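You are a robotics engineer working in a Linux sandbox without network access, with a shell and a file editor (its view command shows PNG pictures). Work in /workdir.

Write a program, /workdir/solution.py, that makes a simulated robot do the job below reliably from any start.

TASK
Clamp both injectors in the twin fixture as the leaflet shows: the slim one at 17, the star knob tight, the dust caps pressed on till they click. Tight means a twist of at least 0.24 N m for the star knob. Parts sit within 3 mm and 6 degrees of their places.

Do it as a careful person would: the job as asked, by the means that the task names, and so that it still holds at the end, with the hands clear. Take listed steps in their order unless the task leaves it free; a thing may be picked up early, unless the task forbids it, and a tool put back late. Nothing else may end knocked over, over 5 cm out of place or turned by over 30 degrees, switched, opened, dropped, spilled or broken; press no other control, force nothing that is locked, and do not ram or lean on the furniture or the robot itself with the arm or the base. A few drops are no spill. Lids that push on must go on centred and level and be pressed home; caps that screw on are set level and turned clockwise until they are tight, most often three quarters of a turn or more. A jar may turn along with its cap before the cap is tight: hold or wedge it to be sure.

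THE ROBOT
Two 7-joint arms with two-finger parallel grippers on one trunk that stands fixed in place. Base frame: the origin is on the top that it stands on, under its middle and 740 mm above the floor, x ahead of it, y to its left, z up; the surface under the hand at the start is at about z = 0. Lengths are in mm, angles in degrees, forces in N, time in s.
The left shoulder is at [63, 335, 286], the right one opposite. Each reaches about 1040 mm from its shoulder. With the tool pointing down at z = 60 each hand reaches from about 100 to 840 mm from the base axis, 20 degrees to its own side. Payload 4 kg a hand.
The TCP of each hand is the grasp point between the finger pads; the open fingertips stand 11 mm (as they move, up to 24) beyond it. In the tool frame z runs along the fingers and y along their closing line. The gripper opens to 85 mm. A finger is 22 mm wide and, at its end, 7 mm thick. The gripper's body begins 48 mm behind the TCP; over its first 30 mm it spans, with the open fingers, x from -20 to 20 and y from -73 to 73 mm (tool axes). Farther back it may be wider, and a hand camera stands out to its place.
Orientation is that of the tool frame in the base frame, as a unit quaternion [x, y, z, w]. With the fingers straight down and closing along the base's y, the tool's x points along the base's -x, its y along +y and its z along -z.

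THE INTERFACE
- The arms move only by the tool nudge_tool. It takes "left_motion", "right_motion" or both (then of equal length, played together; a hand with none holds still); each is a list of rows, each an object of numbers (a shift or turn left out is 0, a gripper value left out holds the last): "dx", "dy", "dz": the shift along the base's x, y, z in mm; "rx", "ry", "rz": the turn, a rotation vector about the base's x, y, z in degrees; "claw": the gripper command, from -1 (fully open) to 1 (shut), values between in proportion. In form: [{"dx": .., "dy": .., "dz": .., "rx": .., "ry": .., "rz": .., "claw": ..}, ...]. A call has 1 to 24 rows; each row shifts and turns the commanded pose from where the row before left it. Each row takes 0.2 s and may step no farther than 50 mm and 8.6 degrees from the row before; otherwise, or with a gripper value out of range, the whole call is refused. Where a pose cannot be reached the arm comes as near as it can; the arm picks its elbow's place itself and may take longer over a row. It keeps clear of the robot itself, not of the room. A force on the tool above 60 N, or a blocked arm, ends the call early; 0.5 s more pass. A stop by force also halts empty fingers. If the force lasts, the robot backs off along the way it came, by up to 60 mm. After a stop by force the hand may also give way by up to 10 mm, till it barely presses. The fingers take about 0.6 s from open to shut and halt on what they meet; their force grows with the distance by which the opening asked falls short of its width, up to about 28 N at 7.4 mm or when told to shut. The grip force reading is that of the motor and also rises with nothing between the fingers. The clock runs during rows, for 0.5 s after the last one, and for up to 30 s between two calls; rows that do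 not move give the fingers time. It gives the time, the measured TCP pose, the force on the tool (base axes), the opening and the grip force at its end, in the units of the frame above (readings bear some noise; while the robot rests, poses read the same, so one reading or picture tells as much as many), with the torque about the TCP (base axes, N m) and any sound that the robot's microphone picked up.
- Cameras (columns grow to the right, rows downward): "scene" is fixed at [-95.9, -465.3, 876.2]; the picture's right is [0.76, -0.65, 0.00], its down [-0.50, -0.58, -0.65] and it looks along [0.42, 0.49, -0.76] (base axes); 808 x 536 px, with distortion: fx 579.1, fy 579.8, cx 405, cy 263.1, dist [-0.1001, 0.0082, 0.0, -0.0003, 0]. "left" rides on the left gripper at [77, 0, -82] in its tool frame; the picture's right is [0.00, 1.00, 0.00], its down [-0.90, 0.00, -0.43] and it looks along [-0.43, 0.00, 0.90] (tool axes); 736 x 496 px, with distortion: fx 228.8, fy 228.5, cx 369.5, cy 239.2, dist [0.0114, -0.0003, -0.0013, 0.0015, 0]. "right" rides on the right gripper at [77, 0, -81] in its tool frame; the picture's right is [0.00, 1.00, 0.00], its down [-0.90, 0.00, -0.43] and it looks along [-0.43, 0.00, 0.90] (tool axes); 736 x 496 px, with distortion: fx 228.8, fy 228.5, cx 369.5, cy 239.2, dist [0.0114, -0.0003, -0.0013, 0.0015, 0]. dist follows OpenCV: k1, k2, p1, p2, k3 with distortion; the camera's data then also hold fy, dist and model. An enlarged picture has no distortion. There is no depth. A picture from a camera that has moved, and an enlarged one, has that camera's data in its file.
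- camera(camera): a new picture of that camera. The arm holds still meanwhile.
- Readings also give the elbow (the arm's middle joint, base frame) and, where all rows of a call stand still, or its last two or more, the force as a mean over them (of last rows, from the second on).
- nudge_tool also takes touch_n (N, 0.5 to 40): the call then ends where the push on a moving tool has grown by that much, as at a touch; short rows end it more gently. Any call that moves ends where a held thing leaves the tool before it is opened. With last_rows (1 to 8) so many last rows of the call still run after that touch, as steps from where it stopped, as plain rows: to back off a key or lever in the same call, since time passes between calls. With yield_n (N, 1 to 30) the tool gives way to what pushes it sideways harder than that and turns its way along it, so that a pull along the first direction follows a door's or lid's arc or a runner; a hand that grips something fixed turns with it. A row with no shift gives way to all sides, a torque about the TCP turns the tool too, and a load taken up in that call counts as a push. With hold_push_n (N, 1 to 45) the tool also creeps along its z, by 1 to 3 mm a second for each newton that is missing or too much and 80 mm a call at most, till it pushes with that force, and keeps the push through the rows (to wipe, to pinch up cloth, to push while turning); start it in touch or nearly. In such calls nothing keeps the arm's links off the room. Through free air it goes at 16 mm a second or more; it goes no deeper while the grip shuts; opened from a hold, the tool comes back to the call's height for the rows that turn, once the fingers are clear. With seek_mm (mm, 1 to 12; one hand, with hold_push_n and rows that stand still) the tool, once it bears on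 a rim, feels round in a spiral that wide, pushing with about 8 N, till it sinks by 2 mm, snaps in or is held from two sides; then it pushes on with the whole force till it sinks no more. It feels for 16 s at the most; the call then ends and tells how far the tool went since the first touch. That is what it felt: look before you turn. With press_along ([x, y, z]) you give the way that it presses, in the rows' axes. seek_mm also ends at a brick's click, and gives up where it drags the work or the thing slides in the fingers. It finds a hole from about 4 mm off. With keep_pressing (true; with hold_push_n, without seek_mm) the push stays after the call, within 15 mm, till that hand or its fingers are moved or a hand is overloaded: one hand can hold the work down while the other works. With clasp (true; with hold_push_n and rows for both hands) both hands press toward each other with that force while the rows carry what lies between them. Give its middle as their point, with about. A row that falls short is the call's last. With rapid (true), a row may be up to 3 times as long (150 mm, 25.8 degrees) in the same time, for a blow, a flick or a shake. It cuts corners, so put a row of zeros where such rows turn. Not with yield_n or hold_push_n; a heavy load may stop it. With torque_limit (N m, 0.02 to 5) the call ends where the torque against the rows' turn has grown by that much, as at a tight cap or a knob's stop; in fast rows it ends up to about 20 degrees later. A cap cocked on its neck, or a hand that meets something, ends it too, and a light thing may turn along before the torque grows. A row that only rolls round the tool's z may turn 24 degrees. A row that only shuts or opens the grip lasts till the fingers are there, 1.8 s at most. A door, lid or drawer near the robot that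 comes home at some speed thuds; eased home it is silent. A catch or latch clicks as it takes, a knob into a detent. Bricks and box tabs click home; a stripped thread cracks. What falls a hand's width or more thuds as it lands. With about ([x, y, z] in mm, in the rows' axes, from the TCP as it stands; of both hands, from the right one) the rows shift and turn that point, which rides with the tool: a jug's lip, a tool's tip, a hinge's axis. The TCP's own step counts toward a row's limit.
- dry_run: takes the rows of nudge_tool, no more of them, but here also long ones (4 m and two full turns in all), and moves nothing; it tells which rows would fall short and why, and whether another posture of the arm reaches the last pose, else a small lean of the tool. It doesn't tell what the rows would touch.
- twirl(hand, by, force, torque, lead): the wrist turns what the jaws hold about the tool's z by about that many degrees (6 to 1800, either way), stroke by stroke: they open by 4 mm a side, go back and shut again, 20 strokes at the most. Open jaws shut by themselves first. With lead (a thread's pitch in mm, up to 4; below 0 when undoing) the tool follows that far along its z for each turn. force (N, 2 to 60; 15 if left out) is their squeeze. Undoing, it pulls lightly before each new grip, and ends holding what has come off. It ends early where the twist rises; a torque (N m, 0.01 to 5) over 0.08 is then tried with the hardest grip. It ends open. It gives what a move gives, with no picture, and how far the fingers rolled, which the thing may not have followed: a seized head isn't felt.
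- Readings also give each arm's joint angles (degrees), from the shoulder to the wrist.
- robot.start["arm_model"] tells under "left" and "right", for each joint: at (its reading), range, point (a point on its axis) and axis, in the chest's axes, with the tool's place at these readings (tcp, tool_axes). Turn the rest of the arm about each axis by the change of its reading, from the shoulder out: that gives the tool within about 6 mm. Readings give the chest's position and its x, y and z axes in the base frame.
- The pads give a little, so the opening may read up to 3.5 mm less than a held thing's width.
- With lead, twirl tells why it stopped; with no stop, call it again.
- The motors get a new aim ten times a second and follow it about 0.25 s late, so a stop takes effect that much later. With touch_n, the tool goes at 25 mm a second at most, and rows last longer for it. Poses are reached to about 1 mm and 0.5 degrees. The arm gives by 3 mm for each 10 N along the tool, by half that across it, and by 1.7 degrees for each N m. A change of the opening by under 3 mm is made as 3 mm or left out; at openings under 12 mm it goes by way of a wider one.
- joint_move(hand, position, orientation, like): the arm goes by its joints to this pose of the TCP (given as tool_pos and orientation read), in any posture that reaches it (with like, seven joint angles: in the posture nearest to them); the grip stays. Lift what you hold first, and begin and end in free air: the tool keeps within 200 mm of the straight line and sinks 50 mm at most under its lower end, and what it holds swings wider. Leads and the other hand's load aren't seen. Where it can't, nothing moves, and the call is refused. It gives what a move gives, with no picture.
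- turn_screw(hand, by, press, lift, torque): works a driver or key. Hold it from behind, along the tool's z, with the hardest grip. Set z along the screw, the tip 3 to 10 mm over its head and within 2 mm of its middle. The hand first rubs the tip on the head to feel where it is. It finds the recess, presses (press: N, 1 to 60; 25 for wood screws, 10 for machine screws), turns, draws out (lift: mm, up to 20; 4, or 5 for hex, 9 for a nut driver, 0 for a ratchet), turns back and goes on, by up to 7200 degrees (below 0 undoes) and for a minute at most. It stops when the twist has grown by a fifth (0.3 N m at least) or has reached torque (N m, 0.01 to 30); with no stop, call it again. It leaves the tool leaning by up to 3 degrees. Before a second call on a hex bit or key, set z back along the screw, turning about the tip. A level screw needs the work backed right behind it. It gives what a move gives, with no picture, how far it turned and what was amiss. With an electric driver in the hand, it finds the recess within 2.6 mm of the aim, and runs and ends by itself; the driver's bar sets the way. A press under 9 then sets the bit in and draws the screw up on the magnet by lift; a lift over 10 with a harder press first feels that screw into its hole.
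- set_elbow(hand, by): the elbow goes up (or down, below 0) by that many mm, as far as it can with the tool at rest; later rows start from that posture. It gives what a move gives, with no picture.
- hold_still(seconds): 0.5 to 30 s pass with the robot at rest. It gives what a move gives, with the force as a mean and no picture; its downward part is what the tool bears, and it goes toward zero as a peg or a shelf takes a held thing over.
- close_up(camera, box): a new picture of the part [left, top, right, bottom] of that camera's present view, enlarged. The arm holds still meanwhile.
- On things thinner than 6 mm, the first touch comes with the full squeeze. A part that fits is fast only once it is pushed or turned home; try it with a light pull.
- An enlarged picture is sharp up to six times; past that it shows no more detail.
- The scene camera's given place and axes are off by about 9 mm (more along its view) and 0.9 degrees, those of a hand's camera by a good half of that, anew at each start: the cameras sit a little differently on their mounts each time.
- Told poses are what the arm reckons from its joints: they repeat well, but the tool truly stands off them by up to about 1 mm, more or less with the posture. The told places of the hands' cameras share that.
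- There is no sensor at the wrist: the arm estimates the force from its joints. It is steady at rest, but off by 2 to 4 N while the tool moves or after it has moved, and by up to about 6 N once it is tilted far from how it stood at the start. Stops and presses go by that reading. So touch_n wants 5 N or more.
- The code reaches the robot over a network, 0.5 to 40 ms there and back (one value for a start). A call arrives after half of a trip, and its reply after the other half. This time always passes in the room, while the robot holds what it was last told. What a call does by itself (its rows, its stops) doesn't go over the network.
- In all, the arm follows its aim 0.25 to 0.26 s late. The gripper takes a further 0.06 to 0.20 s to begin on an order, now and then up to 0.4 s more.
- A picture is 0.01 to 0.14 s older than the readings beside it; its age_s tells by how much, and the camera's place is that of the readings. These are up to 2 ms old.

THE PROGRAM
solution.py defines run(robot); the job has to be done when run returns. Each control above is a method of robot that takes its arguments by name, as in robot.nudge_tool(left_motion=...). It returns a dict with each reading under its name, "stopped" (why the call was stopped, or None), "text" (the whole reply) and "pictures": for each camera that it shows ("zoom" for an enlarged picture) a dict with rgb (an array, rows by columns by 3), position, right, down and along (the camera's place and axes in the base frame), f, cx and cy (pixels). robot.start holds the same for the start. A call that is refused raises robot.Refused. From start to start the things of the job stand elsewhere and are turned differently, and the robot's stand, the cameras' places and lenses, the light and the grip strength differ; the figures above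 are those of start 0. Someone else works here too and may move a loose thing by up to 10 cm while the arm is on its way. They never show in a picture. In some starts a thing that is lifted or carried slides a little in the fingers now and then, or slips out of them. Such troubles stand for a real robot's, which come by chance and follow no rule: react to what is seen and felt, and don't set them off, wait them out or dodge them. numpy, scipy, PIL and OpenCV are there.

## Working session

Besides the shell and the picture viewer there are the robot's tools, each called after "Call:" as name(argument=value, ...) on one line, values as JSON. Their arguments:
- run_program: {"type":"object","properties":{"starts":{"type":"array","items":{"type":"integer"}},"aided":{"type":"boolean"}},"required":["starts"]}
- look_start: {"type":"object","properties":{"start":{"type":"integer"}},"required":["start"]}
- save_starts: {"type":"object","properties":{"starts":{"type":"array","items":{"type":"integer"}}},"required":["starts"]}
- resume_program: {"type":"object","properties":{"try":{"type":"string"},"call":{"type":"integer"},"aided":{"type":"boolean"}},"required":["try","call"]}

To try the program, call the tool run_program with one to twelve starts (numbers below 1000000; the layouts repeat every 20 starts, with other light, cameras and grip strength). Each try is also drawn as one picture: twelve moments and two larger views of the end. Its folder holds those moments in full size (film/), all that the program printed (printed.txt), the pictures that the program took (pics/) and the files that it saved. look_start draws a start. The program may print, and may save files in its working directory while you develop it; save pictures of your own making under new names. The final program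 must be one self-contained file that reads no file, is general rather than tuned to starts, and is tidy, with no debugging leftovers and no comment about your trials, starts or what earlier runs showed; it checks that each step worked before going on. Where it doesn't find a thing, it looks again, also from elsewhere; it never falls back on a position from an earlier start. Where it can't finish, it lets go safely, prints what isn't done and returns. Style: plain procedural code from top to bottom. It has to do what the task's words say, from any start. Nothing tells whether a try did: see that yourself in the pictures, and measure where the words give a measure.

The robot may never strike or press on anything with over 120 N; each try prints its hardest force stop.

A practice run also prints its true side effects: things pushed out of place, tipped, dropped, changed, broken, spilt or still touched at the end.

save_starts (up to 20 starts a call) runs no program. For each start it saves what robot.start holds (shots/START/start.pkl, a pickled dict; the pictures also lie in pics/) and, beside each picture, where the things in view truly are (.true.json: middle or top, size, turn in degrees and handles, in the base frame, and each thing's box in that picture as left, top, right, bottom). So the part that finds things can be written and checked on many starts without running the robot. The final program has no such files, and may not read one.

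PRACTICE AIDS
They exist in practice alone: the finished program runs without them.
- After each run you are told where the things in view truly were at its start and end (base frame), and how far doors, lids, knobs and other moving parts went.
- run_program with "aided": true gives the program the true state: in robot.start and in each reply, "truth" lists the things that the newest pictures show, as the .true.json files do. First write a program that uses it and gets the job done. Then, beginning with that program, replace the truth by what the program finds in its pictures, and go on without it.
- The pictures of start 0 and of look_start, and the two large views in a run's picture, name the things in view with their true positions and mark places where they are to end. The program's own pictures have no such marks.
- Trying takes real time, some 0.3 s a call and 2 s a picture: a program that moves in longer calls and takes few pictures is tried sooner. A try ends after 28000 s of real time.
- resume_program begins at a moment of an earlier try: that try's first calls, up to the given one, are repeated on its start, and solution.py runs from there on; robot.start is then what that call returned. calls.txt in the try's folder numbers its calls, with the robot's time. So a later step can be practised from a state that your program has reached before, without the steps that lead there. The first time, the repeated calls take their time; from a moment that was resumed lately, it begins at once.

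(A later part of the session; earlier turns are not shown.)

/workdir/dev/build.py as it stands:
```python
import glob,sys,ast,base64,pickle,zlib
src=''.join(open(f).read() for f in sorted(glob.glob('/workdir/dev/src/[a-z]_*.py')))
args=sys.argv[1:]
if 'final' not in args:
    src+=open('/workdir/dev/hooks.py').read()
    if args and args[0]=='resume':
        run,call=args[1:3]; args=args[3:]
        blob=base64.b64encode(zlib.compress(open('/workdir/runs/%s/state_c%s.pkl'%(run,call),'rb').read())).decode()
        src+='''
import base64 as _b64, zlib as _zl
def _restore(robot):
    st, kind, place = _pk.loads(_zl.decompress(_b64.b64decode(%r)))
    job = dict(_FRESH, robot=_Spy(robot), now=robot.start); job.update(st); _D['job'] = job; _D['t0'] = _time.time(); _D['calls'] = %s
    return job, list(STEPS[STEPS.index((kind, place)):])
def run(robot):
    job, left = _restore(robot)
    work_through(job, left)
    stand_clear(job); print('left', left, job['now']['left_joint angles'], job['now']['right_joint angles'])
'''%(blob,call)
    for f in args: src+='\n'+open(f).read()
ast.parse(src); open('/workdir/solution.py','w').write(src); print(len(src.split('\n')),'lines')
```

```bash
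cd /workdir; cp -r dev/src dev/src_v5; python3 dev/build.py final; sed -n 1,420p solution.py
```

```text
1954 lines
"""Clamps two injectors in the twin fixture, step by step as its leaflet shows.

The hand cameras are first calibrated on the fixture. Each part is then found by
its colour, measured by fitting its outline, carried over, measured again in the
fingers, lowered until it touches, and checked in its seat.

Lengths are in mm and angles in degrees. A pose is a pair (position, rotation matrix).
"""
import functools
import itertools

import cv2
import numpy as np
from scipy import ndimage
from scipy.spatial.transform import Rotation

# ---------------------------------------------------------------- geometry

UP = np.array([0.0, 0.0, 1.0])
LEVEL = np.eye(3)


def turn(x=0.0, y=0.0, z=0.0):
    """The rotation matrix of a rotation vector."""
    return Rotation.from_rotvec([x, y, z], degrees=True).as_matrix()


def turn_vector(rotation):
    return Rotation.from_matrix(rotation).as_rotvec(degrees=True)


def unit(vectors):
    return vectors / np.maximum(np.linalg.norm(vectors, axis=-1, keepdims=True), 1e-9)


def heading(vector):
    return np.degrees(np.arctan2(vector[1], vector[0]))


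def angle_between(a, b):
    return np.degrees(np.arccos(np.clip(unit(a) @ unit(b), -1, 1)))


def turn_onto(a, b):
    """The shortest turn that brings one direction onto another."""
    return turn(*(unit(np.cross(a, b)) * angle_between(a, b)))


def standing(x, y, z=0.0, yaw=0.0):
    return np.array([x, y, z], float), turn(z=yaw)


def compose(outer, inner):
    return outer[0] + outer[1] @ inner[0], outer[1] @ inner[1]


def inverse(pose):
    return -pose[1].T @ pose[0], pose[1].T


def shifted(pose, shift):
    return pose[0] + shift, pose[1]


def lean_of(pose, yaw=None):
    """How far a pose's z axis leans from upright: in all, or with a sign toward a yaw."""
    if yaw is None:
        return angle_between(pose[1][:, 2], UP)
    return np.degrees(np.arctan2(pose[1][:, 2] @ turn(z=yaw)[:, 0], pose[1][2, 2]))


def to_world(pose, points):
    return points @ pose[1].T + pose[0]


def to_local(pose, points):
    return (points - pose[0]) @ pose[1]


# ---------------------------------------------------------------- shapes
# A shape holds samples along its sharp edges (point and direction), the round walls
# whose outline depends on the view, and the solids that can hide an edge.

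def join(*shapes):
    return {key: [item for shape in shapes for item in shape.get(key, [])]
            for key in ("edges", "walls", "lathes", "boxes", "bores")}


def placed(shape, x, z):
    """A shape moved along x and z within its frame."""
    return {"edges": [(e[0] + x, e[1], e[2] + z, *e[3:]) for e in shape["edges"]],
            "walls": [(w[0] + x, w[1], w[2], w[3] + z, w[4] + z) for w in shape["walls"]],
            "lathes": [(l[0] + x, l[1], l[2] + (0, z), l[3] + (0, z)) for l in shape["lathes"]],
            "boxes": [(low + (x, 0, z), high + (x, 0, z)) for low, high in shape["boxes"]],
            "bores": [(middle + x, radius) for middle, radius in shape["bores"]]}


def circle(radius, z, x=0.0, y=0.0):
    angles = np.linspace(0, 2 * np.pi, int(np.clip(radius * 4, 16, 56)), endpoint=False)
    cos, sin = np.cos(angles), np.sin(angles)
    return {"edges": [(x + radius * c, y + radius * s, z, -s, c, 0) for c, s in zip(cos, sin)]}


def segment(start, end, spacing):
    start, end = np.array(start, float), np.array(end, float)
    count = max(1, int(np.linalg.norm(end - start) / spacing))
    return {"edges": [(*(start + (end - start) * (i + 0.5) / count), *unit(end - start)) for i in range(count)]}


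def polygon(corners, z, spacing):
    return join(*[segment((*a, z), (*b, z), spacing) for a, b in zip(corners, np.roll(corners, -1, 0))])


def lathe(outer, inner=((0, 0),), x=0.0, y=0.0, smooth=()):
    """A turned solid from its outer and inner (radius, z) profiles, both from the bottom up."""
    rims = [circle(r, z, x, y) for r, z in (*outer, *inner) if r > 0 and (r, z) not in smooth]
    walls = [(x, y, a[0], a[1], b[1]) for a, b in zip(outer, outer[1:]) if a[0] == b[0] and b[1] - a[1] > 2]
    return join(*rims, {"walls": walls, "lathes": [(x, y, np.array(outer, float), np.array(inner, float))]})


def solid(low, high):
    return {"boxes": [(np.array(low, float), np.array(high, float))]}


def block(length, width, bottom, top, x=0.0, spacing=4.0):
    corners = np.array([(1, 1), (-1, 1), (-1, -1), (1, -1)]) * (length / 2, width / 2) + (x, 0)
    return join(polygon(corners, top, spacing), polygon(corners, bottom, spacing),
                *[segment((*c, bottom), (*c, top), spacing) for c in corners],
                solid((*corners[2], bottom), (*corners[0], top)))


def bore(radius, x, *heights):
    """An upright hole through a shape's boxes, with its rims at the given heights."""
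    return join(*[circle(radius, z, x) for z in heights], {"bores": [(x, radius)]})


def star(radii, z):
    angles = np.arange(7 * len(radii)) * 2 * np.pi / (7 * len(radii))
    return polygon(np.c_[np.cos(angles), np.sin(angles)] * np.tile(radii, 7)[:, None], z, 1.6)


def sleeve(inner):
    return lathe([(12, 0), (13, 1), (13, 20), (17.5, 20), (17.5, 31.3), (16.9, 32)],
                 [(inner, 0), (inner, 30.5), (inner + 1.45, 32)])


def injector(body):
    return lathe([(1.5, 0), (3.5, 2.5), (3.5, 18), (body, 18.5), (body, 44), (body, 70), (11.5, 71.5), (11.5, 86),
                  (10.4, 87.2), (6.9, 87.2), (6.9, 103.5), (6.9, 119.2), (6.2, 120)], [(0, 118), (2.9, 120)],
                 smooth=[(1.5, 0), (3.5, 18), (body, 70), (11.5, 86), (6.9, 119.2)])


BORE_OFFSET = 52.0
STUD = lathe([(5, 58), (5, 149), (4, 150)])
FIXTURE = join(block(220, 100, 0.8, 7.2, spacing=6), block(164, 56, 8, 58), STUD,
               bore(17.75, BORE_OFFSET, 58), bore(17.75, -BORE_OFFSET, 58))
RACK = block(124, 48, 0, 52)
PERCH = join(block(44, 36, 0, 4, spacing=3), block(12, 34, 4, 12, spacing=3))
REST = join(block(150, 44, 0, 5), solid((24, -22, 5), (34, 22, 14)), solid((-34, -22, 5), (-24, 22, 14)))
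LEAFLET = join(segment((-210, 0, 1), (210, 0, 1), 6), segment((-210, 0, 6), (-210, 148, 263), 6),
               segment((210, 0, 6), (210, 148, 263), 6),
               *[solid((-210, low * 0.577, low), (210, 193, high))
                 for low, high in itertools.pairwise([*range(0, 60, 6), *range(60, 271, 15)])])
LOBES = np.array([19.5, 17.15, 15.3, 17.15])
SHAPES = {
    "chamber": lathe([(15, 0), (16, 1), (16, 47), (15, 47), (15, 50), (16, 50), (16, 59.3), (15.4, 60)],
                     [(6, 0), (6, 29), (13.2, 29), (13.2, 59), (14.2, 60)], smooth=[(15, 47), (15, 50), (13.2, 29)]),
    "ring": lathe([(11.9, 0), (12.9, 1), (12.9, 9), (11.9, 10)], [(5.7, 0), (4.15, 1.5), (4.15, 8.5), (5.7, 10)]),
    "narrow sleeve": sleeve(8.8),
    "wide sleeve": sleeve(10.8),
    "slim injector": injector(8.5),
    "thick injector": injector(10.5),
    "bridge": join(block(136, 28, 0, 10, spacing=3), bore(6.4, 0, 0, 10),
                   *[bore(8.5, x, 0, 10) for x in (52.3, -52.3)]),
    "washer": lathe([(13, 0), (13, 3.5), (12.55, 4)], [(5.45, 0.5), (5.45, 3.4), (6.05, 4)]),
    "knob": join(star(LOBES, 16), star(LOBES, 29), star(LOBES - 0.9, 30),
                 lathe([(11, 0), (11, 16), (15, 16), (15, 30)], [(5.5, 0), (5.5, 14), (0, 14)],
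                       smooth=[(11, 16), (15, 16), (15, 30), (5.5, 14)])),
    "cap": lathe([(10.1, 0), (10.1, 1.5), (9.2, 1.5), (9.2, 14.7), (8.1, 16)], [(7.2, 0), (7.2, 14), (0, 14)]),
}
SHAPES.update(fixture=FIXTURE, leaflet=LEAFLET, rack=RACK, perch=PERCH, rest=REST)
TRUNK = join(lathe([(47, 0), (47, 100)]), solid((-72, -27, 85), (72, 27, 135)), lathe([(22, 0), (22, 900)]),
             *[lathe([(48, 0), (48, 400)], x=60, y=y) for y in (330, -330)])
CAMERA_BODY = solid((60, -17, -120), (101, 17, -78))
WALL = join(solid((0, -900, 0), (300, 900, 900)))


def is_inside(shape, points, skin=0.15):
    """Which of the points, given in the shape's frame, lie within its solids."""
    inside = np.zeros(points.shape[:-1], bool)
    for low, high in shape["boxes"]:
        inside |= ((points > low + skin) & (points < high - skin)).all(-1)
    for x, radius in shape["bores"]:
        inside &= np.hypot(points[..., 0] - x, points[..., 1]) > radius + skin
    for x, y, outer, inner in shape["lathes"]:
        radius, z = np.hypot(points[..., 0] - x, points[..., 1] - y), points[..., 2]
        inside |= ((z > outer[0, 1] + skin) & (z < outer[-1, 1] - skin)
                   & (radius < np.interp(z, outer[:, 1], outer[:, 0]) - skin)
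                   & (radius > np.interp(z, inner[:, 1], inner[:, 0]) + skin))
    return inside


def solid_corners(shape):
    """The corner points of each convex piece of a shape."""
    pieces = [np.array(list(itertools.product(*zip(low, high)))) for low, high in shape["boxes"]]
    for x, y, outer, _ in shape["lathes"]:
        for ends in zip(outer, outer[1:]):
            pieces.append(np.array([edge[:3] for radius, z in ends for edge in circle(radius, z, x, y)["edges"]]))
    return pieces


def fingertip(width):
    """How far the fingertips stand beyond the TCP at an opening."""
    return 11 + 13 * (np.sqrt(57.1 ** 2 - (width / 2 - 4.9) ** 2) - 43) / 13.9


def gripper(width):
    """The hand as boxes in the tool frame."""
    tip, half = fingertip(width), width / 2
    boxes = [solid((-20, -42, -80), (20, 42, -48)), solid((-37, -42, -170), (37, 42, -76)),
             solid((-55, -15, -125), (-30, 15, -78)),
             solid((38, -46, -165), (80, 46, -140)), solid((-46, -46, -350), (46, 46, -170))]
    for near, far, thick, back, front in ((half, half + 7, 11, tip - 6, tip), (half, half + 14, 11, tip - 38, tip - 6),
                                          (10 + 0.35 * half, max(half + 33, 48), 19.5, -80, tip - 34)):
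        boxes += [solid((-thick, near, back), (thick, far, front)), solid((-thick, -far, back), (thick, -near, front))]
    return join(*boxes)


# ---------------------------------------------------------------- fitting shapes to pictures
# A view holds a picture, its camera's pose and lens, and the hand that shows in it.

def project(view, points):
    local = to_local(view["camera"], points)
    return local[..., :2] / np.maximum(local[..., 2:], 1.0) * view["f"] + view["centre"]


def in_frame(view, pixels, margin=2.0):
    size = np.array(view["rgb"].shape[1::-1])
    return ((pixels > margin) & (pixels < size - 1 - margin)).all(-1)


def sample(image, pixels):
    flat = pixels.reshape(-1, pixels.shape[-2], 2).astype(np.float32)
    values = cv2.remap(image, flat, None, cv2.INTER_LINEAR, borderMode=cv2.BORDER_REPLICATE)
    return values.reshape(pixels.shape[:-1] + image.shape[2:])


def scale_at(view, point):
    """Pixels for each mm near a point."""
    return view["f"] / np.linalg.norm(point - view["camera"][0])


def hand_depth(view, tool, width):
    """For every fourth pixel, how far from the camera the hand's own parts block the view."""
    rows, columns = np.mgrid[0:view["rgb"].shape[0] + 4:4, 0:view["rgb"].shape[1] + 4:4]
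    eye, axes = compose(inverse(tool), view["camera"])
    rays = unit(np.dstack([columns - view["centre"][0], rows - view["centre"][1], 0 * rows + view["f"]])) @ axes.T
    depth = np.full(rows.shape, np.inf)
    for low, high in gripper(width)["boxes"]:
        bounds = np.array([low - eye, high - eye])[:, None, None] / (rays + 1e-12)
        enter, leave = bounds.min(0).max(-1), bounds.max(0).min(-1)
        depth = np.where((enter > 0) & (enter < leave), np.minimum(depth, enter), depth)
    return depth


def is_seen(view, points, screens=()):
    """Which points lie in the picture with neither the hand nor one of the screens in front."""
    eye, pixels = view["camera"][0], project(view, points)
    cells = np.clip(np.round(pixels / 4), 0, np.array(view["depth"].shape[::-1]) - 1).astype(int)
    distances = np.linalg.norm(points - eye, axis=-1)
    seen = in_frame(view, pixels) & (distances < view["depth"][cells[..., 1], cells[..., 0]])
    for shape, pose in screens:
        rays = points[:, None] + unit(eye - points)[:, None] * np.geomspace(0.7, 200, 64)[:, None]
        seen &= ~is_inside(shape, to_local(pose, rays)).any(1)
    return seen


def outline(view, shape, pose, screens=()):
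    """The edge samples of a shape that the view can show, in the shape's frame."""
    eye = to_local(pose, view["camera"][0])
    edges = list(shape["edges"])
    for x, y, radius, bottom, top in shape["walls"]:
        toward = np.arctan2(eye[1] - y, eye[0] - x)
        spread = np.arccos(radius / max(np.hypot(eye[0] - x, eye[1] - y), radius))
        for angle in (toward - spread, toward + spread):
            side = (x + radius * np.cos(angle), y + radius * np.sin(angle))
            edges += segment((*side, bottom), (*side, top), 2.5)["edges"]
    edges = np.array(edges)
    return edges[is_seen(view, to_world(pose, edges[:, :3]), [(shape, pose), *screens])]


def edge_pixels(view, edges, pose):
    """Where edge samples fall in a picture, and their normals there."""
    pixels = project(view, to_world(pose, edges[:, :3]))
    along = unit(project(view, to_world(pose, edges[:, :3] + 0.1 * edges[:, 3:])) - pixels)
    return pixels, along[:, ::-1] * (1, -1)


def edge_field(view, blur):
    """For each pixel, the doubled angle of its edge as a vector of length 0 (flat) to 1 (clear)."""
    blur = round(max(blur, 0.7) * 2) / 2
    if blur not in view["fields"]:
        smooth = cv2.GaussianBlur(view["log"], (0, 0), max(0.7, blur / 2))
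        dy, dx = np.gradient(smooth, axis=(0, 1))
        xx, yy, xy = [cv2.GaussianBlur((a * b).sum(2), (0, 0), blur / 2) for a, b in ((dx, dx), (dy, dy), (dx, dy))]
        field = np.dstack([xx - yy, 2 * xy]) / (xx + yy + (0.035 / max(blur, 1.5)) ** 2)[..., None]
        view["fields"] = dict([*view["fields"].items(), (blur, field)][-2:])
    return view["fields"][blur]


def match(view, edges, pose, shifts, blur):
    """How well the picture's edges run along the samples, summed, for each shift of the pose."""
    normals = edge_pixels(view, edges, pose)[1]
    doubled = np.c_[normals[:, 0] ** 2 - normals[:, 1] ** 2, 2 * normals[:, 0] * normals[:, 1]]
    pixels = project(view, to_world(pose, edges[:, :3]) + shifts[:, None])
    return (sample(edge_field(view, blur), pixels) * doubled).sum((1, 2))


def agreement(views, shape, pose, screens=()):
    """The mean match of a shape's edges at a pose (1 at best, about 0 by chance) and their number."""
    total, count = 0.0, 0
    for view in views:
        edges = outline(view, shape, pose, screens)
        if len(edges):
            total += match(view, edges, pose, np.zeros((1, 3)), scale_at(view, pose[0]) * 0.25)[0]
            count += len(edges)
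    return total / max(count, 20), count


def grid(spans, step, axes=LEVEL):
    """All shifts along three axes within their spans."""
    steps = [np.arange(-int(span / step), int(span / step) + 1) * step for span in spans]
    return np.array(list(itertools.product(*steps)), float) @ axes.T


def best_shift(views, shape, pose, shifts, step, screens=()):
    """The best match among the shifts of a pose, as (score, pose)."""
    total, count = np.zeros(len(shifts)), 0
    for view in views:
        edges = outline(view, shape, pose, screens)
        edges = edges[::1 + len(edges) // 160]
        if len(edges):
            total += match(view, edges, pose, shifts, scale_at(view, pose[0]) * step * 0.6)
            count += len(edges)
    return total.max() / max(count, 20), shifted(pose, shifts[total.argmax()] * (count > 0))


def best_of(entries):
    return max(entries, key=lambda entry: entry[0])


def ranked(entries):
    return sorted(entries, key=lambda entry: -entry[0])


def search(views, shape, poses, shifts, step, screens=()):
    """The best match among the given poses, each tried with all shifts."""
    return best_of([best_shift(views, shape, pose, shifts, step, screens) for pose in poses])[1]


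def nearest_edges(view, pixels, normals, reach):
    """The strongest edge within reach along each normal, and whether there is one."""
    offsets = np.arange(-reach - 1.5, reach + 1.51, 0.5)
    across = pixels[:, None] + normals[:, None] * offsets[:, None]
    along = normals[:, None, ::-1] * (1, -1)
    profile = sum(sample(view["log"], across + k * along) for k in (-2, -1, 0, 1, 2)) / 5
    slope, offsets = np.linalg.norm(profile[:, 2:] - profile[:, :-2], axis=2), offsets[1:-1]
    index = np.argmax((slope * np.exp(-(offsets / reach) ** 2))[:, 1:-1], 1) + 1
    before, peak, after = [slope[np.arange(len(index)), index + k] for k in (-1, 0, 1)]
    fine = np.clip(0.25 * (before - after) / np.minimum(before - 2 * peak + after, -1e-6), -0.5, 0.5)
    found = (peak >= 0.97 * np.maximum(before, after)) & (peak > 0.015)
    return pixels + normals * (offsets[index] + fine)[:, None], found


def solve(misfit, values, doubts, tolerance):
    """Robust least squares for values that are expected to be 0, give or take their doubts."""
    free = np.flatnonzero(doubts)
    values = values.copy()
    for _ in range(3):
        errors = misfit(values)
        slopes = np.array([(misfit(values + 1e-3 * np.eye(len(values))[i]) - errors) / 1e-3 for i in free])
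        weights = 1 / (tolerance ** 2 + errors ** 2) / 8
        stiffness = 1 / doubts[free] ** 2
        values[free] -= np.linalg.solve((slopes * weights) @ slopes.T + np.diag(stiffness),
                                        slopes @ (weights * errors) + stiffness * values[free])
    return values


def adjusted(pose, values, axes=LEVEL):
    """A pose shifted along and turned about the given axes by six values."""
    return pose[0] + axes @ values[:3], turn(*(axes @ values[3:6])) @ pose[1]


def refine(views, shape, pose, doubts, reach, screens=(), axes=LEVEL):
    """Draws a shape onto the edges that lie within reach (mm) of its own."""
    values, doubts = np.zeros(6), np.array(doubts, float)
    for share in (1.0, 0.6, 0.35, 0.25):
        now, pairs = adjusted(pose, values, axes), []
        for view in views:
            edges = outline(view, shape, now, screens)
            if len(edges):
                pixels, normals = edge_pixels(view, edges, now)
                span = max(1.5, reach * share * scale_at(view, pose[0]))
                targets, found = nearest_edges(view, pixels, normals, span)
                pairs.append((view, edges[found, :3], targets[found], normals[found] / span))
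        if not pairs:
            break

        def misfit(trial):
            moved = adjusted(pose, trial, axes)
            return np.concatenate([((project(view, to_world(moved, points)) - targets) * normals).sum(1)
                                   for view, points, targets, normals in pairs])

        values = solve(misfit, values, doubts, 0.3)
    return adjusted(pose, values, axes)


# ---------------------------------------------------------------- finding things on the table

CELL = 3.0
```

```bash
cd /workdir; sed -n 420,830p solution.py
```

```text
CELL = 3.0
TABLE = np.stack(np.meshgrid(np.arange(-90, 750, CELL), np.arange(-750, 750, CELL), 0.0, indexing="ij"), -1)[:, :, 0]


def table_colour(view):
    """The log colour of the bare table in a wide view, with its tint taken from where no channel is clipped."""
    spots = grid((170, 480, 0), 10) + (290, 60, 0)
    colours = sample(view["rgb"].astype(np.float32), project(view, spots[is_seen(view, spots)]))
    green = np.log(colours[:, 1:2] + 8)
    tints = np.log(colours + 8) - green
    plain = (colours.max(1) < 248) & (abs(tints[:, 2] - np.median(tints[:, 2])) < 0.03)
    return np.median(green) + np.median(tints[plain] if plain.sum() > 20 else tints, 0)


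def colour_mask(view, colour):
    """The pixels of a colour, judged against the table's."""
    if "masks" not in view:
        smooth = cv2.GaussianBlur(view["rgb"].astype(np.float32), (0, 0), 0.7)
        level = np.log(smooth + 8) - view["table"]
        red, blue, light = level[..., 0] - level[..., 1], level[..., 2] - level[..., 1], level.max(2)
        red = np.where(smooth[..., 0] > 248, np.maximum(red, 0), red)
        hue, vivid = np.degrees(np.arctan2(blue, red)), np.hypot(red, blue)
        bare = (vivid < 0.055) & (light > -0.65)
        view["masks"] = {"blue": (vivid > 0.35) & (hue > 100) & (hue < 160),
                         "red": (vivid > 0.35) & (hue > -14) & (hue < 25),
                         "copper": (vivid > 0.17) & (hue > -50) & (hue < -15),
                         "yellow": (vivid > 0.22) & (hue > -112) & (hue < -55),
                         "black": (vivid < 0.3) & (light < -0.55),
                         "grey": (vivid < 0.25) & (blue > 0.05) & (light > -0.7),
                         "bare": bare, "covered": ~bare}
    return view["masks"][colour].astype(np.float32)


def unexplained(view, colour, items):
    """The pixels of a colour that belong neither to the hand nor to one of the (shape, pose) items."""
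    rows, columns = view["rgb"].shape[:2]
    known = np.isfinite(view["depth"]).astype(np.uint8).repeat(4, 0).repeat(4, 1)[2:rows + 2, 2:columns + 2].copy()
    for shape, pose in items:
        for corners in solid_corners(shape):
            corners = to_world(pose, corners)
            if to_local(view["camera"], corners)[:, 2].max() > 0:
                pixels = np.clip(project(view, corners), -20000, 20000).astype(np.int32)
                cv2.fillConvexPoly(known, cv2.convexHull(pixels), 1)
    return colour_mask(view, colour) * (cv2.dilate(known, np.ones((5, 5))) == 0)


def colour_map(views, colour, z):
    """For each cell of the table, the share of the views that show a colour at a height over it."""
    total, weight = np.zeros(TABLE.shape[:2]), np.full(TABLE.shape[:2], 1e-3)
    points = TABLE + z * UP
    for view in views:
        steepness = unit(view["camera"][0] - points)[..., 2]
        trust = is_seen(view, points) * (steepness > 0.55) * steepness ** 3
        total += trust * sample(colour_mask(view, colour), project(view, points))
        weight += trust
    return (total / weight).astype(np.float32)


def patches(share, length, width, allowed, count):
    """The best places for a patch of a given size in a colour map, as (score, x, y, yaw)."""
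    reach = int(length / 2 / CELL) + 6
    x, y = np.mgrid[-reach:reach + 1, -reach:reach + 1] * CELL
    yaws = np.arange(0, 180, np.clip(1200 / length, 3, 30)) if length > width else [0.0]
    scores = []
    for yaw in np.radians(yaws):
        along, across = x * np.cos(yaw) + y * np.sin(yaw), y * np.cos(yaw) - x * np.sin(yaw)
        beyond = np.hypot(np.maximum(abs(along) - (length - width) / 2, 0), across) - width / 2
        body, margin = beyond <= 0, (beyond > 4) & (beyond < 14)
        scores.append(cv2.filter2D(share, -1, body / body.sum() - margin / margin.sum()))
    best, found = np.max(scores, 0) * allowed, []
    while len(found) < count and best.max() > 0.15:
        cell = np.unravel_index(best.argmax(), best.shape)
        found.append((best[cell], *TABLE[cell][:2], yaws[np.argmax([score[cell] for score in scores])]))
        best[np.linalg.norm(TABLE - TABLE[cell], axis=2) < max(width, length / 2)] = 0
    return found


def best_views(views, point, count=3):
    """The nearest views that show a point and its surroundings."""
    around = point + grid((15, 15, 0), 15)
    showing = [view for view in views if is_seen(view, around).mean() > 0.7]
    return sorted(showing, key=lambda view: np.linalg.norm(view["camera"][0] - point))[:count]


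def candidates(views, shape, look, allowed, count, yaws=(0,), z=0.0):
    """Places where a standing shape may be, best first, as (score, pose)."""
    colour, height, length, width = look
    found = []
    for score, x, y, yaw in patches(colour_map(views, colour, height), length, width, allowed, count):
        near = best_views(views, np.array([x, y, height]))
        if near:
            span, poses = 6 + length / 12, [standing(x, y, z, yaw + extra) for extra in yaws]
            pose = search(near, shape, poses, grid((span, span, 0), 2.5), 2.5)
            pose = refine(near, shape, pose, (3, 3, 0, 0, 0, 3 if len(yaws) > 1 else 0), 3)
            found.append((score + agreement(near, shape, pose)[0], pose))
    return ranked(found)


def find_fixture(views):
    look, ahead = ("black", 25, 200, 85), TABLE[..., 0] > 120
    for view in views:
        for score, pose in candidates([view], FIXTURE, look, ahead, 2, (-4, -2, 0, 2, 4)):
            if score > 1.2:
                return pose
    return None


def find_leaflet(views, fixture):
    """The leaflet's pose, by its front edge, where the bare table behind the fixture ends."""
    covered, ahead = colour_map(views, "covered", 0), TABLE - fixture[0]
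    border = np.roll(covered, -3, 0) * (1 - np.roll(covered, 3, 0))
    found = patches(border, 420, 18, (abs(ahead[..., 0] - 190) < 120) & (abs(ahead[..., 1]) < 300), 1)
    if not found:
        return None
    _, x, y, yaw = found[0]
    near = best_views(views, np.array([x, y, 0]))
    return search(near, LEAFLET, [standing(x, y, 0, yaw - 180 + extra) for extra in (-3, -1.5, 0, 1.5, 3)],
                  grid((9, 45, 0), 3), 3)


# ---------------------------------------------------------------- moving the arms

SHOULDERS = {"left": np.array([60.0, 330.0, 286.0]), "right": np.array([60.0, -330.0, 286.0])}
UPPER_ARM, FOREARM, HAND_LENGTH = 421.0, 314.0, 309.5
DOWN = np.diag([-1.0, 1.0, -1.0])
FULLY_OPEN = 85.0


def pointing(yaw, tilt=0.0):
    """The tool pointing down. At yaw 0 its camera is on the robot's side; a tilt below 0 lowers the camera."""
    return turn(z=yaw) @ turn(y=tilt) @ DOWN


PARKED = {"left": (np.array([110.0, 640.0, 350.0]), pointing(250)),
          "right": (np.array([110.0, -640.0, 350.0]), pointing(110))}


def tool_pose(job, hand):
    return np.array(job["now"][hand + "_tool_pos"]), Rotation.from_quat(job["now"][hand + "_orientation"]).as_matrix()


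def opening(job, hand):
    return job["now"][hand + "_width"]


def arm_coordinates(hand, pose):
    """A pose as the wrist's radius and bearing from the shoulder, the TCP's height, and the tool's angles."""
    wrist = pose[0] - HAND_LENGTH * pose[1][:, 2] - SHOULDERS[hand]
    yaw, tilt, roll = Rotation.from_matrix(pose[1] @ DOWN).as_euler("ZYX", degrees=True)
    return np.array([np.hypot(*wrist[:2]), heading(wrist), pose[0][2], (yaw - heading(wrist)) % 360, tilt, roll])


def arm_pose(hand, coordinates):
    radius, bearing, height, yaw, tilt, roll = coordinates
    axes = turn(z=bearing + yaw) @ turn(y=tilt) @ turn(x=roll) @ DOWN
    position = SHOULDERS[hand] + radius * turn(z=bearing)[:, 0] + HAND_LENGTH * axes[:, 2]
    return np.array([position[0], position[1], height]), axes


def strain(hand, pose):
    """A cost that grows toward the arm's limits and is infinite beyond them."""
    stretch = np.linalg.norm(pose[0] - HAND_LENGTH * pose[1][:, 2] - SHOULDERS[hand])
    twist = abs(arm_coordinates(hand, pose)[3] - 180)
    if not 249 < stretch < 722 or twist > 156:
        return np.inf
    return 0.01 * stretch + 0.2 * max(0, 275 - stretch) + 0.2 * max(0, stretch - 640) + 0.3 * max(0, twist - 125)


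def route(hand, start, goal):
    """Poses along a nearly straight way that keeps off the arm's own base and within the wrist's turn."""
    first, last = arm_coordinates(hand, start), arm_coordinates(hand, goal)
    sweep = min(abs(last[1] - first[1]), 150) / 180
    poses = []
    for share in np.linspace(0, 1, 81)[1:]:
        between = first + (last - first) * share
        chord = np.sinc(sweep) / ((1 - share) * np.sinc((1 - share) * sweep) / first[0]
                                  + share * np.sinc(share * sweep) / last[0])
        between[0] = max(chord, min(first[0], last[0], 300))
        poses.append(arm_pose(hand, between))
    return poses


def straight(start, goal, step):
    shift, swing = goal[0] - start[0], turn_vector(goal[1] @ start[1].T)
    count = int(max(np.linalg.norm(shift) / step, np.linalg.norm(swing) / 8)) + 1
    return [(start[0] + shift * k / count, turn(*(swing * k / count)) @ start[1]) for k in range(1, count + 1)]


def thinned(start, poses, step, angle):
    """As few of the poses as keep each step within the limits."""
    kept = [start]
    for pose, following in zip(poses, poses[1:]):
        if (np.linalg.norm(following[0] - kept[-1][0]) > step
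                or np.linalg.norm(turn_vector(following[1] @ kept[-1][1].T)) > angle):
            kept.append(pose)
    return kept[1:] + poses[-1:]


def motion_rows(start, poses):
    steps = [np.r_[b[0] - a[0], turn_vector(b[1] @ a[1].T)] for a, b in zip([start] + poses, poses)]
    return [dict(zip(("dx", "dy", "dz", "rx", "ry", "rz"), step.tolist())) for step in steps]


def follow(job, hand, poses, **options):
    """Moves through the poses and comes to rest. Tells whether nothing stopped the move."""
    rows = motion_rows(tool_pose(job, hand), poses) + [{}]
    for first in range(0, len(rows), 24):
        job["now"] = job["robot"].nudge_tool(**{hand + "_motion": rows[first:first + 24]}, **options)
        job["heard"] += job["now"]["text"].partition("heard:")[2].partition("\n")[0]
        if job["now"]["stopped"]:
            return False
    return True


def glide(job, hand, goal, step=30.0, **options):
    return follow(job, hand, straight(tool_pose(job, hand), goal, step), **options)


def rise(job, hand, height, step=30.0):
    return glide(job, hand, shifted(tool_pose(job, hand), height * UP), step)


def settle(job, hand, goal):
    """Works off the small error that a move leaves."""
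    for _ in range(3):
        if np.linalg.norm((tool_pose(job, hand)[0] - goal[0])[:2]) < 0.35 or not glide(job, hand, goal, 5):
            break


def set_opening(job, hand, width):
    claw = float(np.clip(1 - 2 * width / FULLY_OPEN, -1, 1))
    job["now"] = job["robot"].nudge_tool(**{hand + "_motion": [{"claw": claw}]})


def take_posture(job, hand, pose, swing=0.0):
    """Goes to a pose by the joints, with the elbow up and the wrist unwound, or swung outward from there."""
    radius, bearing, _, yaw, _, _ = arm_coordinates(hand, pose)
    lift = pose[0][2] + HAND_LENGTH - SHOULDERS[hand][2]
    stretch, side = np.hypot(radius, lift), 1 if hand == "left" else -1
    elbow = np.degrees(np.arccos((stretch ** 2 - UPPER_ARM ** 2 - FOREARM ** 2) / (2 * UPPER_ARM * FOREARM)))
    shoulder = np.degrees(np.arctan2(radius, lift)
                          - np.arccos((stretch ** 2 + UPPER_ARM ** 2 - FOREARM ** 2) / (2 * UPPER_ARM * stretch)))
    like = np.array([-side * bearing, shoulder, 0, elbow, 0, 180 - shoulder - elbow - swing, side * (180 - yaw)])
    axes = turn(*(-swing * turn(z=bearing)[:, 1])) @ pose[1]
    position = pose[0] + HAND_LENGTH * (axes - pose[1])[:, 2]
    try:
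        job["now"] = job["robot"].joint_move(hand=hand, position=position.tolist(), like=like.tolist(),
                                             orientation=Rotation.from_matrix(axes).as_quat().tolist())
    except job["robot"].Refused:
        return False
    return True


# ---------------------------------------------------------------- keeping clear of things

MARGINS = (1.0, 3.0, 6.0, 9.0, 15.0)
ROBOT = (TRUNK, standing(0, 0))


def table_cells(points):
    cells = np.round((points[..., :2] - TABLE[0, 0, :2]) / CELL).astype(int)
    return np.clip(cells, 0, np.array(TABLE.shape[:2]) - 1)


def height_at(heights, points):
    cells = table_cells(points)
    return heights[cells[..., 0], cells[..., 1]]


def height_map(items):
    """The height of the given (shape, pose) items over each cell of the table."""
    heights = np.zeros(TABLE.shape[:2], np.float32)
    for shape, pose in items:
        for corners in solid_corners(shape):
            corners, layer = to_world(pose, corners), np.zeros_like(heights)
            hull = cv2.convexHull(table_cells(corners)[:, ::-1].astype(np.int32))
            heights = np.maximum(heights, cv2.fillConvexPoly(layer, hull, float(corners[:, 2].max())))
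    return heights


def widened(heights, margin):
    size = 2 * int(round(margin / CELL)) + 1
    return cv2.dilate(heights, cv2.getStructuringElement(cv2.MORPH_ELLIPSE, (size, size)))


def items_of(job, *without):
    return [(SHAPES[thing["kind"]], thing["pose"]) for thing in job["things"]
            if not any(thing is other for other in without)]


def obstacle_maps(job, *without):
    """The heights of all that a hand must keep off, widened by each of the margins."""
    heights = np.maximum(height_map(items_of(job, *without) + [ROBOT, (WALL, job["wall"])]), job["clutter"])
    return [widened(heights, margin) for margin in MARGINS]


@functools.lru_cache
def hand_points(*widths):
    """Points all over the hand at the given openings, in the tool frame."""
    points = []
    for low, high in join(CAMERA_BODY, *[gripper(width) for width in widths])["boxes"]:
        spacing = 5.0 if low[2] > -40 else 11.0
        lattice = np.array(list(itertools.product(
            *[np.linspace(a, b, int((b - a) / spacing) + 2) for a, b in zip(low, high)])))
        points.append(lattice[((lattice == low) | (lattice == high)).any(1)])
    return np.unique(np.concatenate(points), axis=0)


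def room(maps, points, pose):
    """The widest of the margins that the hand keeps on its way down to a pose, or 0."""
    points = to_world(pose, points)
    cells, above_tips = tuple(table_cells(points).T), points[:, 2] - points[:, 2].min()
    free = [margin for margin, heights in zip(MARGINS, maps)
            if (points[:, 2] - np.minimum(margin + 3, above_tips / 4) > heights[cells]).all()]
    return max(free, default=0.0)


def way_across(job, hand, start, goal):
    """The poses of a way from over the start to over the goal that clears everything on the table."""
    held, points = job["held"], hand_points(round(opening(job, hand)))[::3]
    if held:
        corners = np.concatenate(solid_corners(SHAPES[held["kind"]]))[::3]
        points = np.concatenate([points, to_world(held["in_hand"], corners)])
    heights = np.maximum(height_map(items_of(job, held)), job["clutter"])
    clearance = 35 if held and "injector" in held["kind"] else 22
    heights = np.maximum(widened(heights, 24), 35 if held else 110) + clearance
    corners = [start] + route(hand, start, goal)
    poses = [start] + [pose for a, b in zip(corners, corners[1:]) for pose in straight(a, b, 10)]
    levels = np.array([pose[0][2] + (height_at(heights, spots) - spots[:, 2]).max()
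                       for pose in poses for spots in [to_world(pose, points)]])
    levels[[0, -1]] = np.maximum(levels[[0, -1]], (start[0][2], goal[0][2]))
    places = np.array([pose[0][:2] for pose in poses])
    apart = np.linalg.norm(places[:, None] - places, axis=2)
    levels = (levels - np.maximum(apart - 20, 0)).max(1)
    levels = np.minimum(np.maximum.accumulate(levels), np.maximum.accumulate(levels[::-1])[::-1])
    return [(np.r_[place, level], pose[1]) for place, level, pose in zip(places, levels, poses)]


def travel(job, hand, goal):
    """Goes up, across and down to a pose. Tells whether it got there."""
    start = tool_pose(job, hand)
    way = way_across(job, hand, start, goal)
    across = thinned(way[0], [pose for a, b in zip(way, way[1:]) for pose in straight(a, b, 15)], 45, 8.3)
    poses = straight(start, way[0], 35) + way[:1] + across + way[-1:] + straight(way[-1], goal, 30)
    job["parked"].discard(hand)
    if not follow(job, hand, poses):
        return False
    error = compose(inverse(goal), tool_pose(job, hand))
    return np.linalg.norm(error[0]) < 6 and np.linalg.norm(turn_vector(error[1])) < 4


def can_visit(job, hand, goals):
    """Asks the robot whether the hand can travel to each of the poses in turn."""
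    start, poses = tool_pose(job, hand), []
    for goal in goals:
        way = way_across(job, hand, poses[-1] if poses else start, goal)
        poses += [way[int(index)] for index in np.linspace(0, len(way) - 1, 10)] + [goal]
    try:
        return "fall short" not in job["robot"].dry_run(**{hand + "_motion": motion_rows(start, poses)})["text"]
    except job["robot"].Refused:
        return False


def is_flipped(job, hand):
    return job["now"][hand + "_joint angles"][5] < 0


def park(job, hand):
    """Takes a hand aside and sets its arm in order. A flipped wrist comes back by way of the stretched hand."""
    if hand in job["parked"]:
        return
    arrived = travel(job, hand, PARKED[hand])
    if not arrived:
        rise(job, hand, max(0.0, PARKED[hand][0][2] - tool_pose(job, hand)[0][2]))
    if not arrived or is_flipped(job, hand) or abs(job["now"][hand + "_joint angles"][2]) > 40:
        if not take_posture(job, hand, PARKED[hand]):
            take_posture(job, hand, PARKED[hand], swing=60)
            take_posture(job, hand, PARKED[hand])
    job["parked"].add(hand)


def make_way_for(job, hand):
    """Parks the other hand, and this one too if its wrist has flipped."""
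    park(job, "right" if hand == "left" else "left")
    if is_flipped(job, hand):
        park(job, hand)
# ---------------------------------------------------------------- the hand cameras

MOUNT = (np.array([77.0, 0.0, -81.5]), np.array([[0, 1, 0], [-0.9024, 0, -0.4309], [-0.4309, 0, 0.9024]]).T)
SURVEY = [("left", 380, 170), ("left", 230, 90), ("left", 360, 500), ("left", 150, 590), ("left", 300, -110),
          ("right", 160, -100), ("right", 380, -130), ("right", 380, -430), ("right", 190, -590)]


def correct_view(view, lens):
    """Applies a calibration: a bias of the told place, a shift and turn of the camera, and a zoom."""
    told = shifted(view["told"], -lens["bias"])
    view["camera"] = compose(told, adjusted(standing(0, 0), lens["errors"]))
    view["f"] = view["told_f"] * (1 + lens["errors"][6])


def take_picture(job, hand, points=None):
    """A new view from a hand's camera: all of it, or enlarged round the given points."""
    lens, tool = job["lenses"][hand], tool_pose(job, hand)
    size = lens["size"]
    middle, half = size / 2, size / 2
    if points is not None:
        pixels = project(dict(lens, camera=compose(tool, MOUNT)), points)
        half = size / 2 * np.clip(((np.ptp(pixels, axis=0) + 24) / size).max(), 1 / 6, 1)
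        middle = np.clip((pixels.min(0) + pixels.max(0)) / 2, half, size - half)
    box = np.round(np.r_[middle - half, middle + half]).astype(int).tolist()
    picture = job["robot"].close_up(camera=hand, box=box)["pictures"]["zoom"]
```

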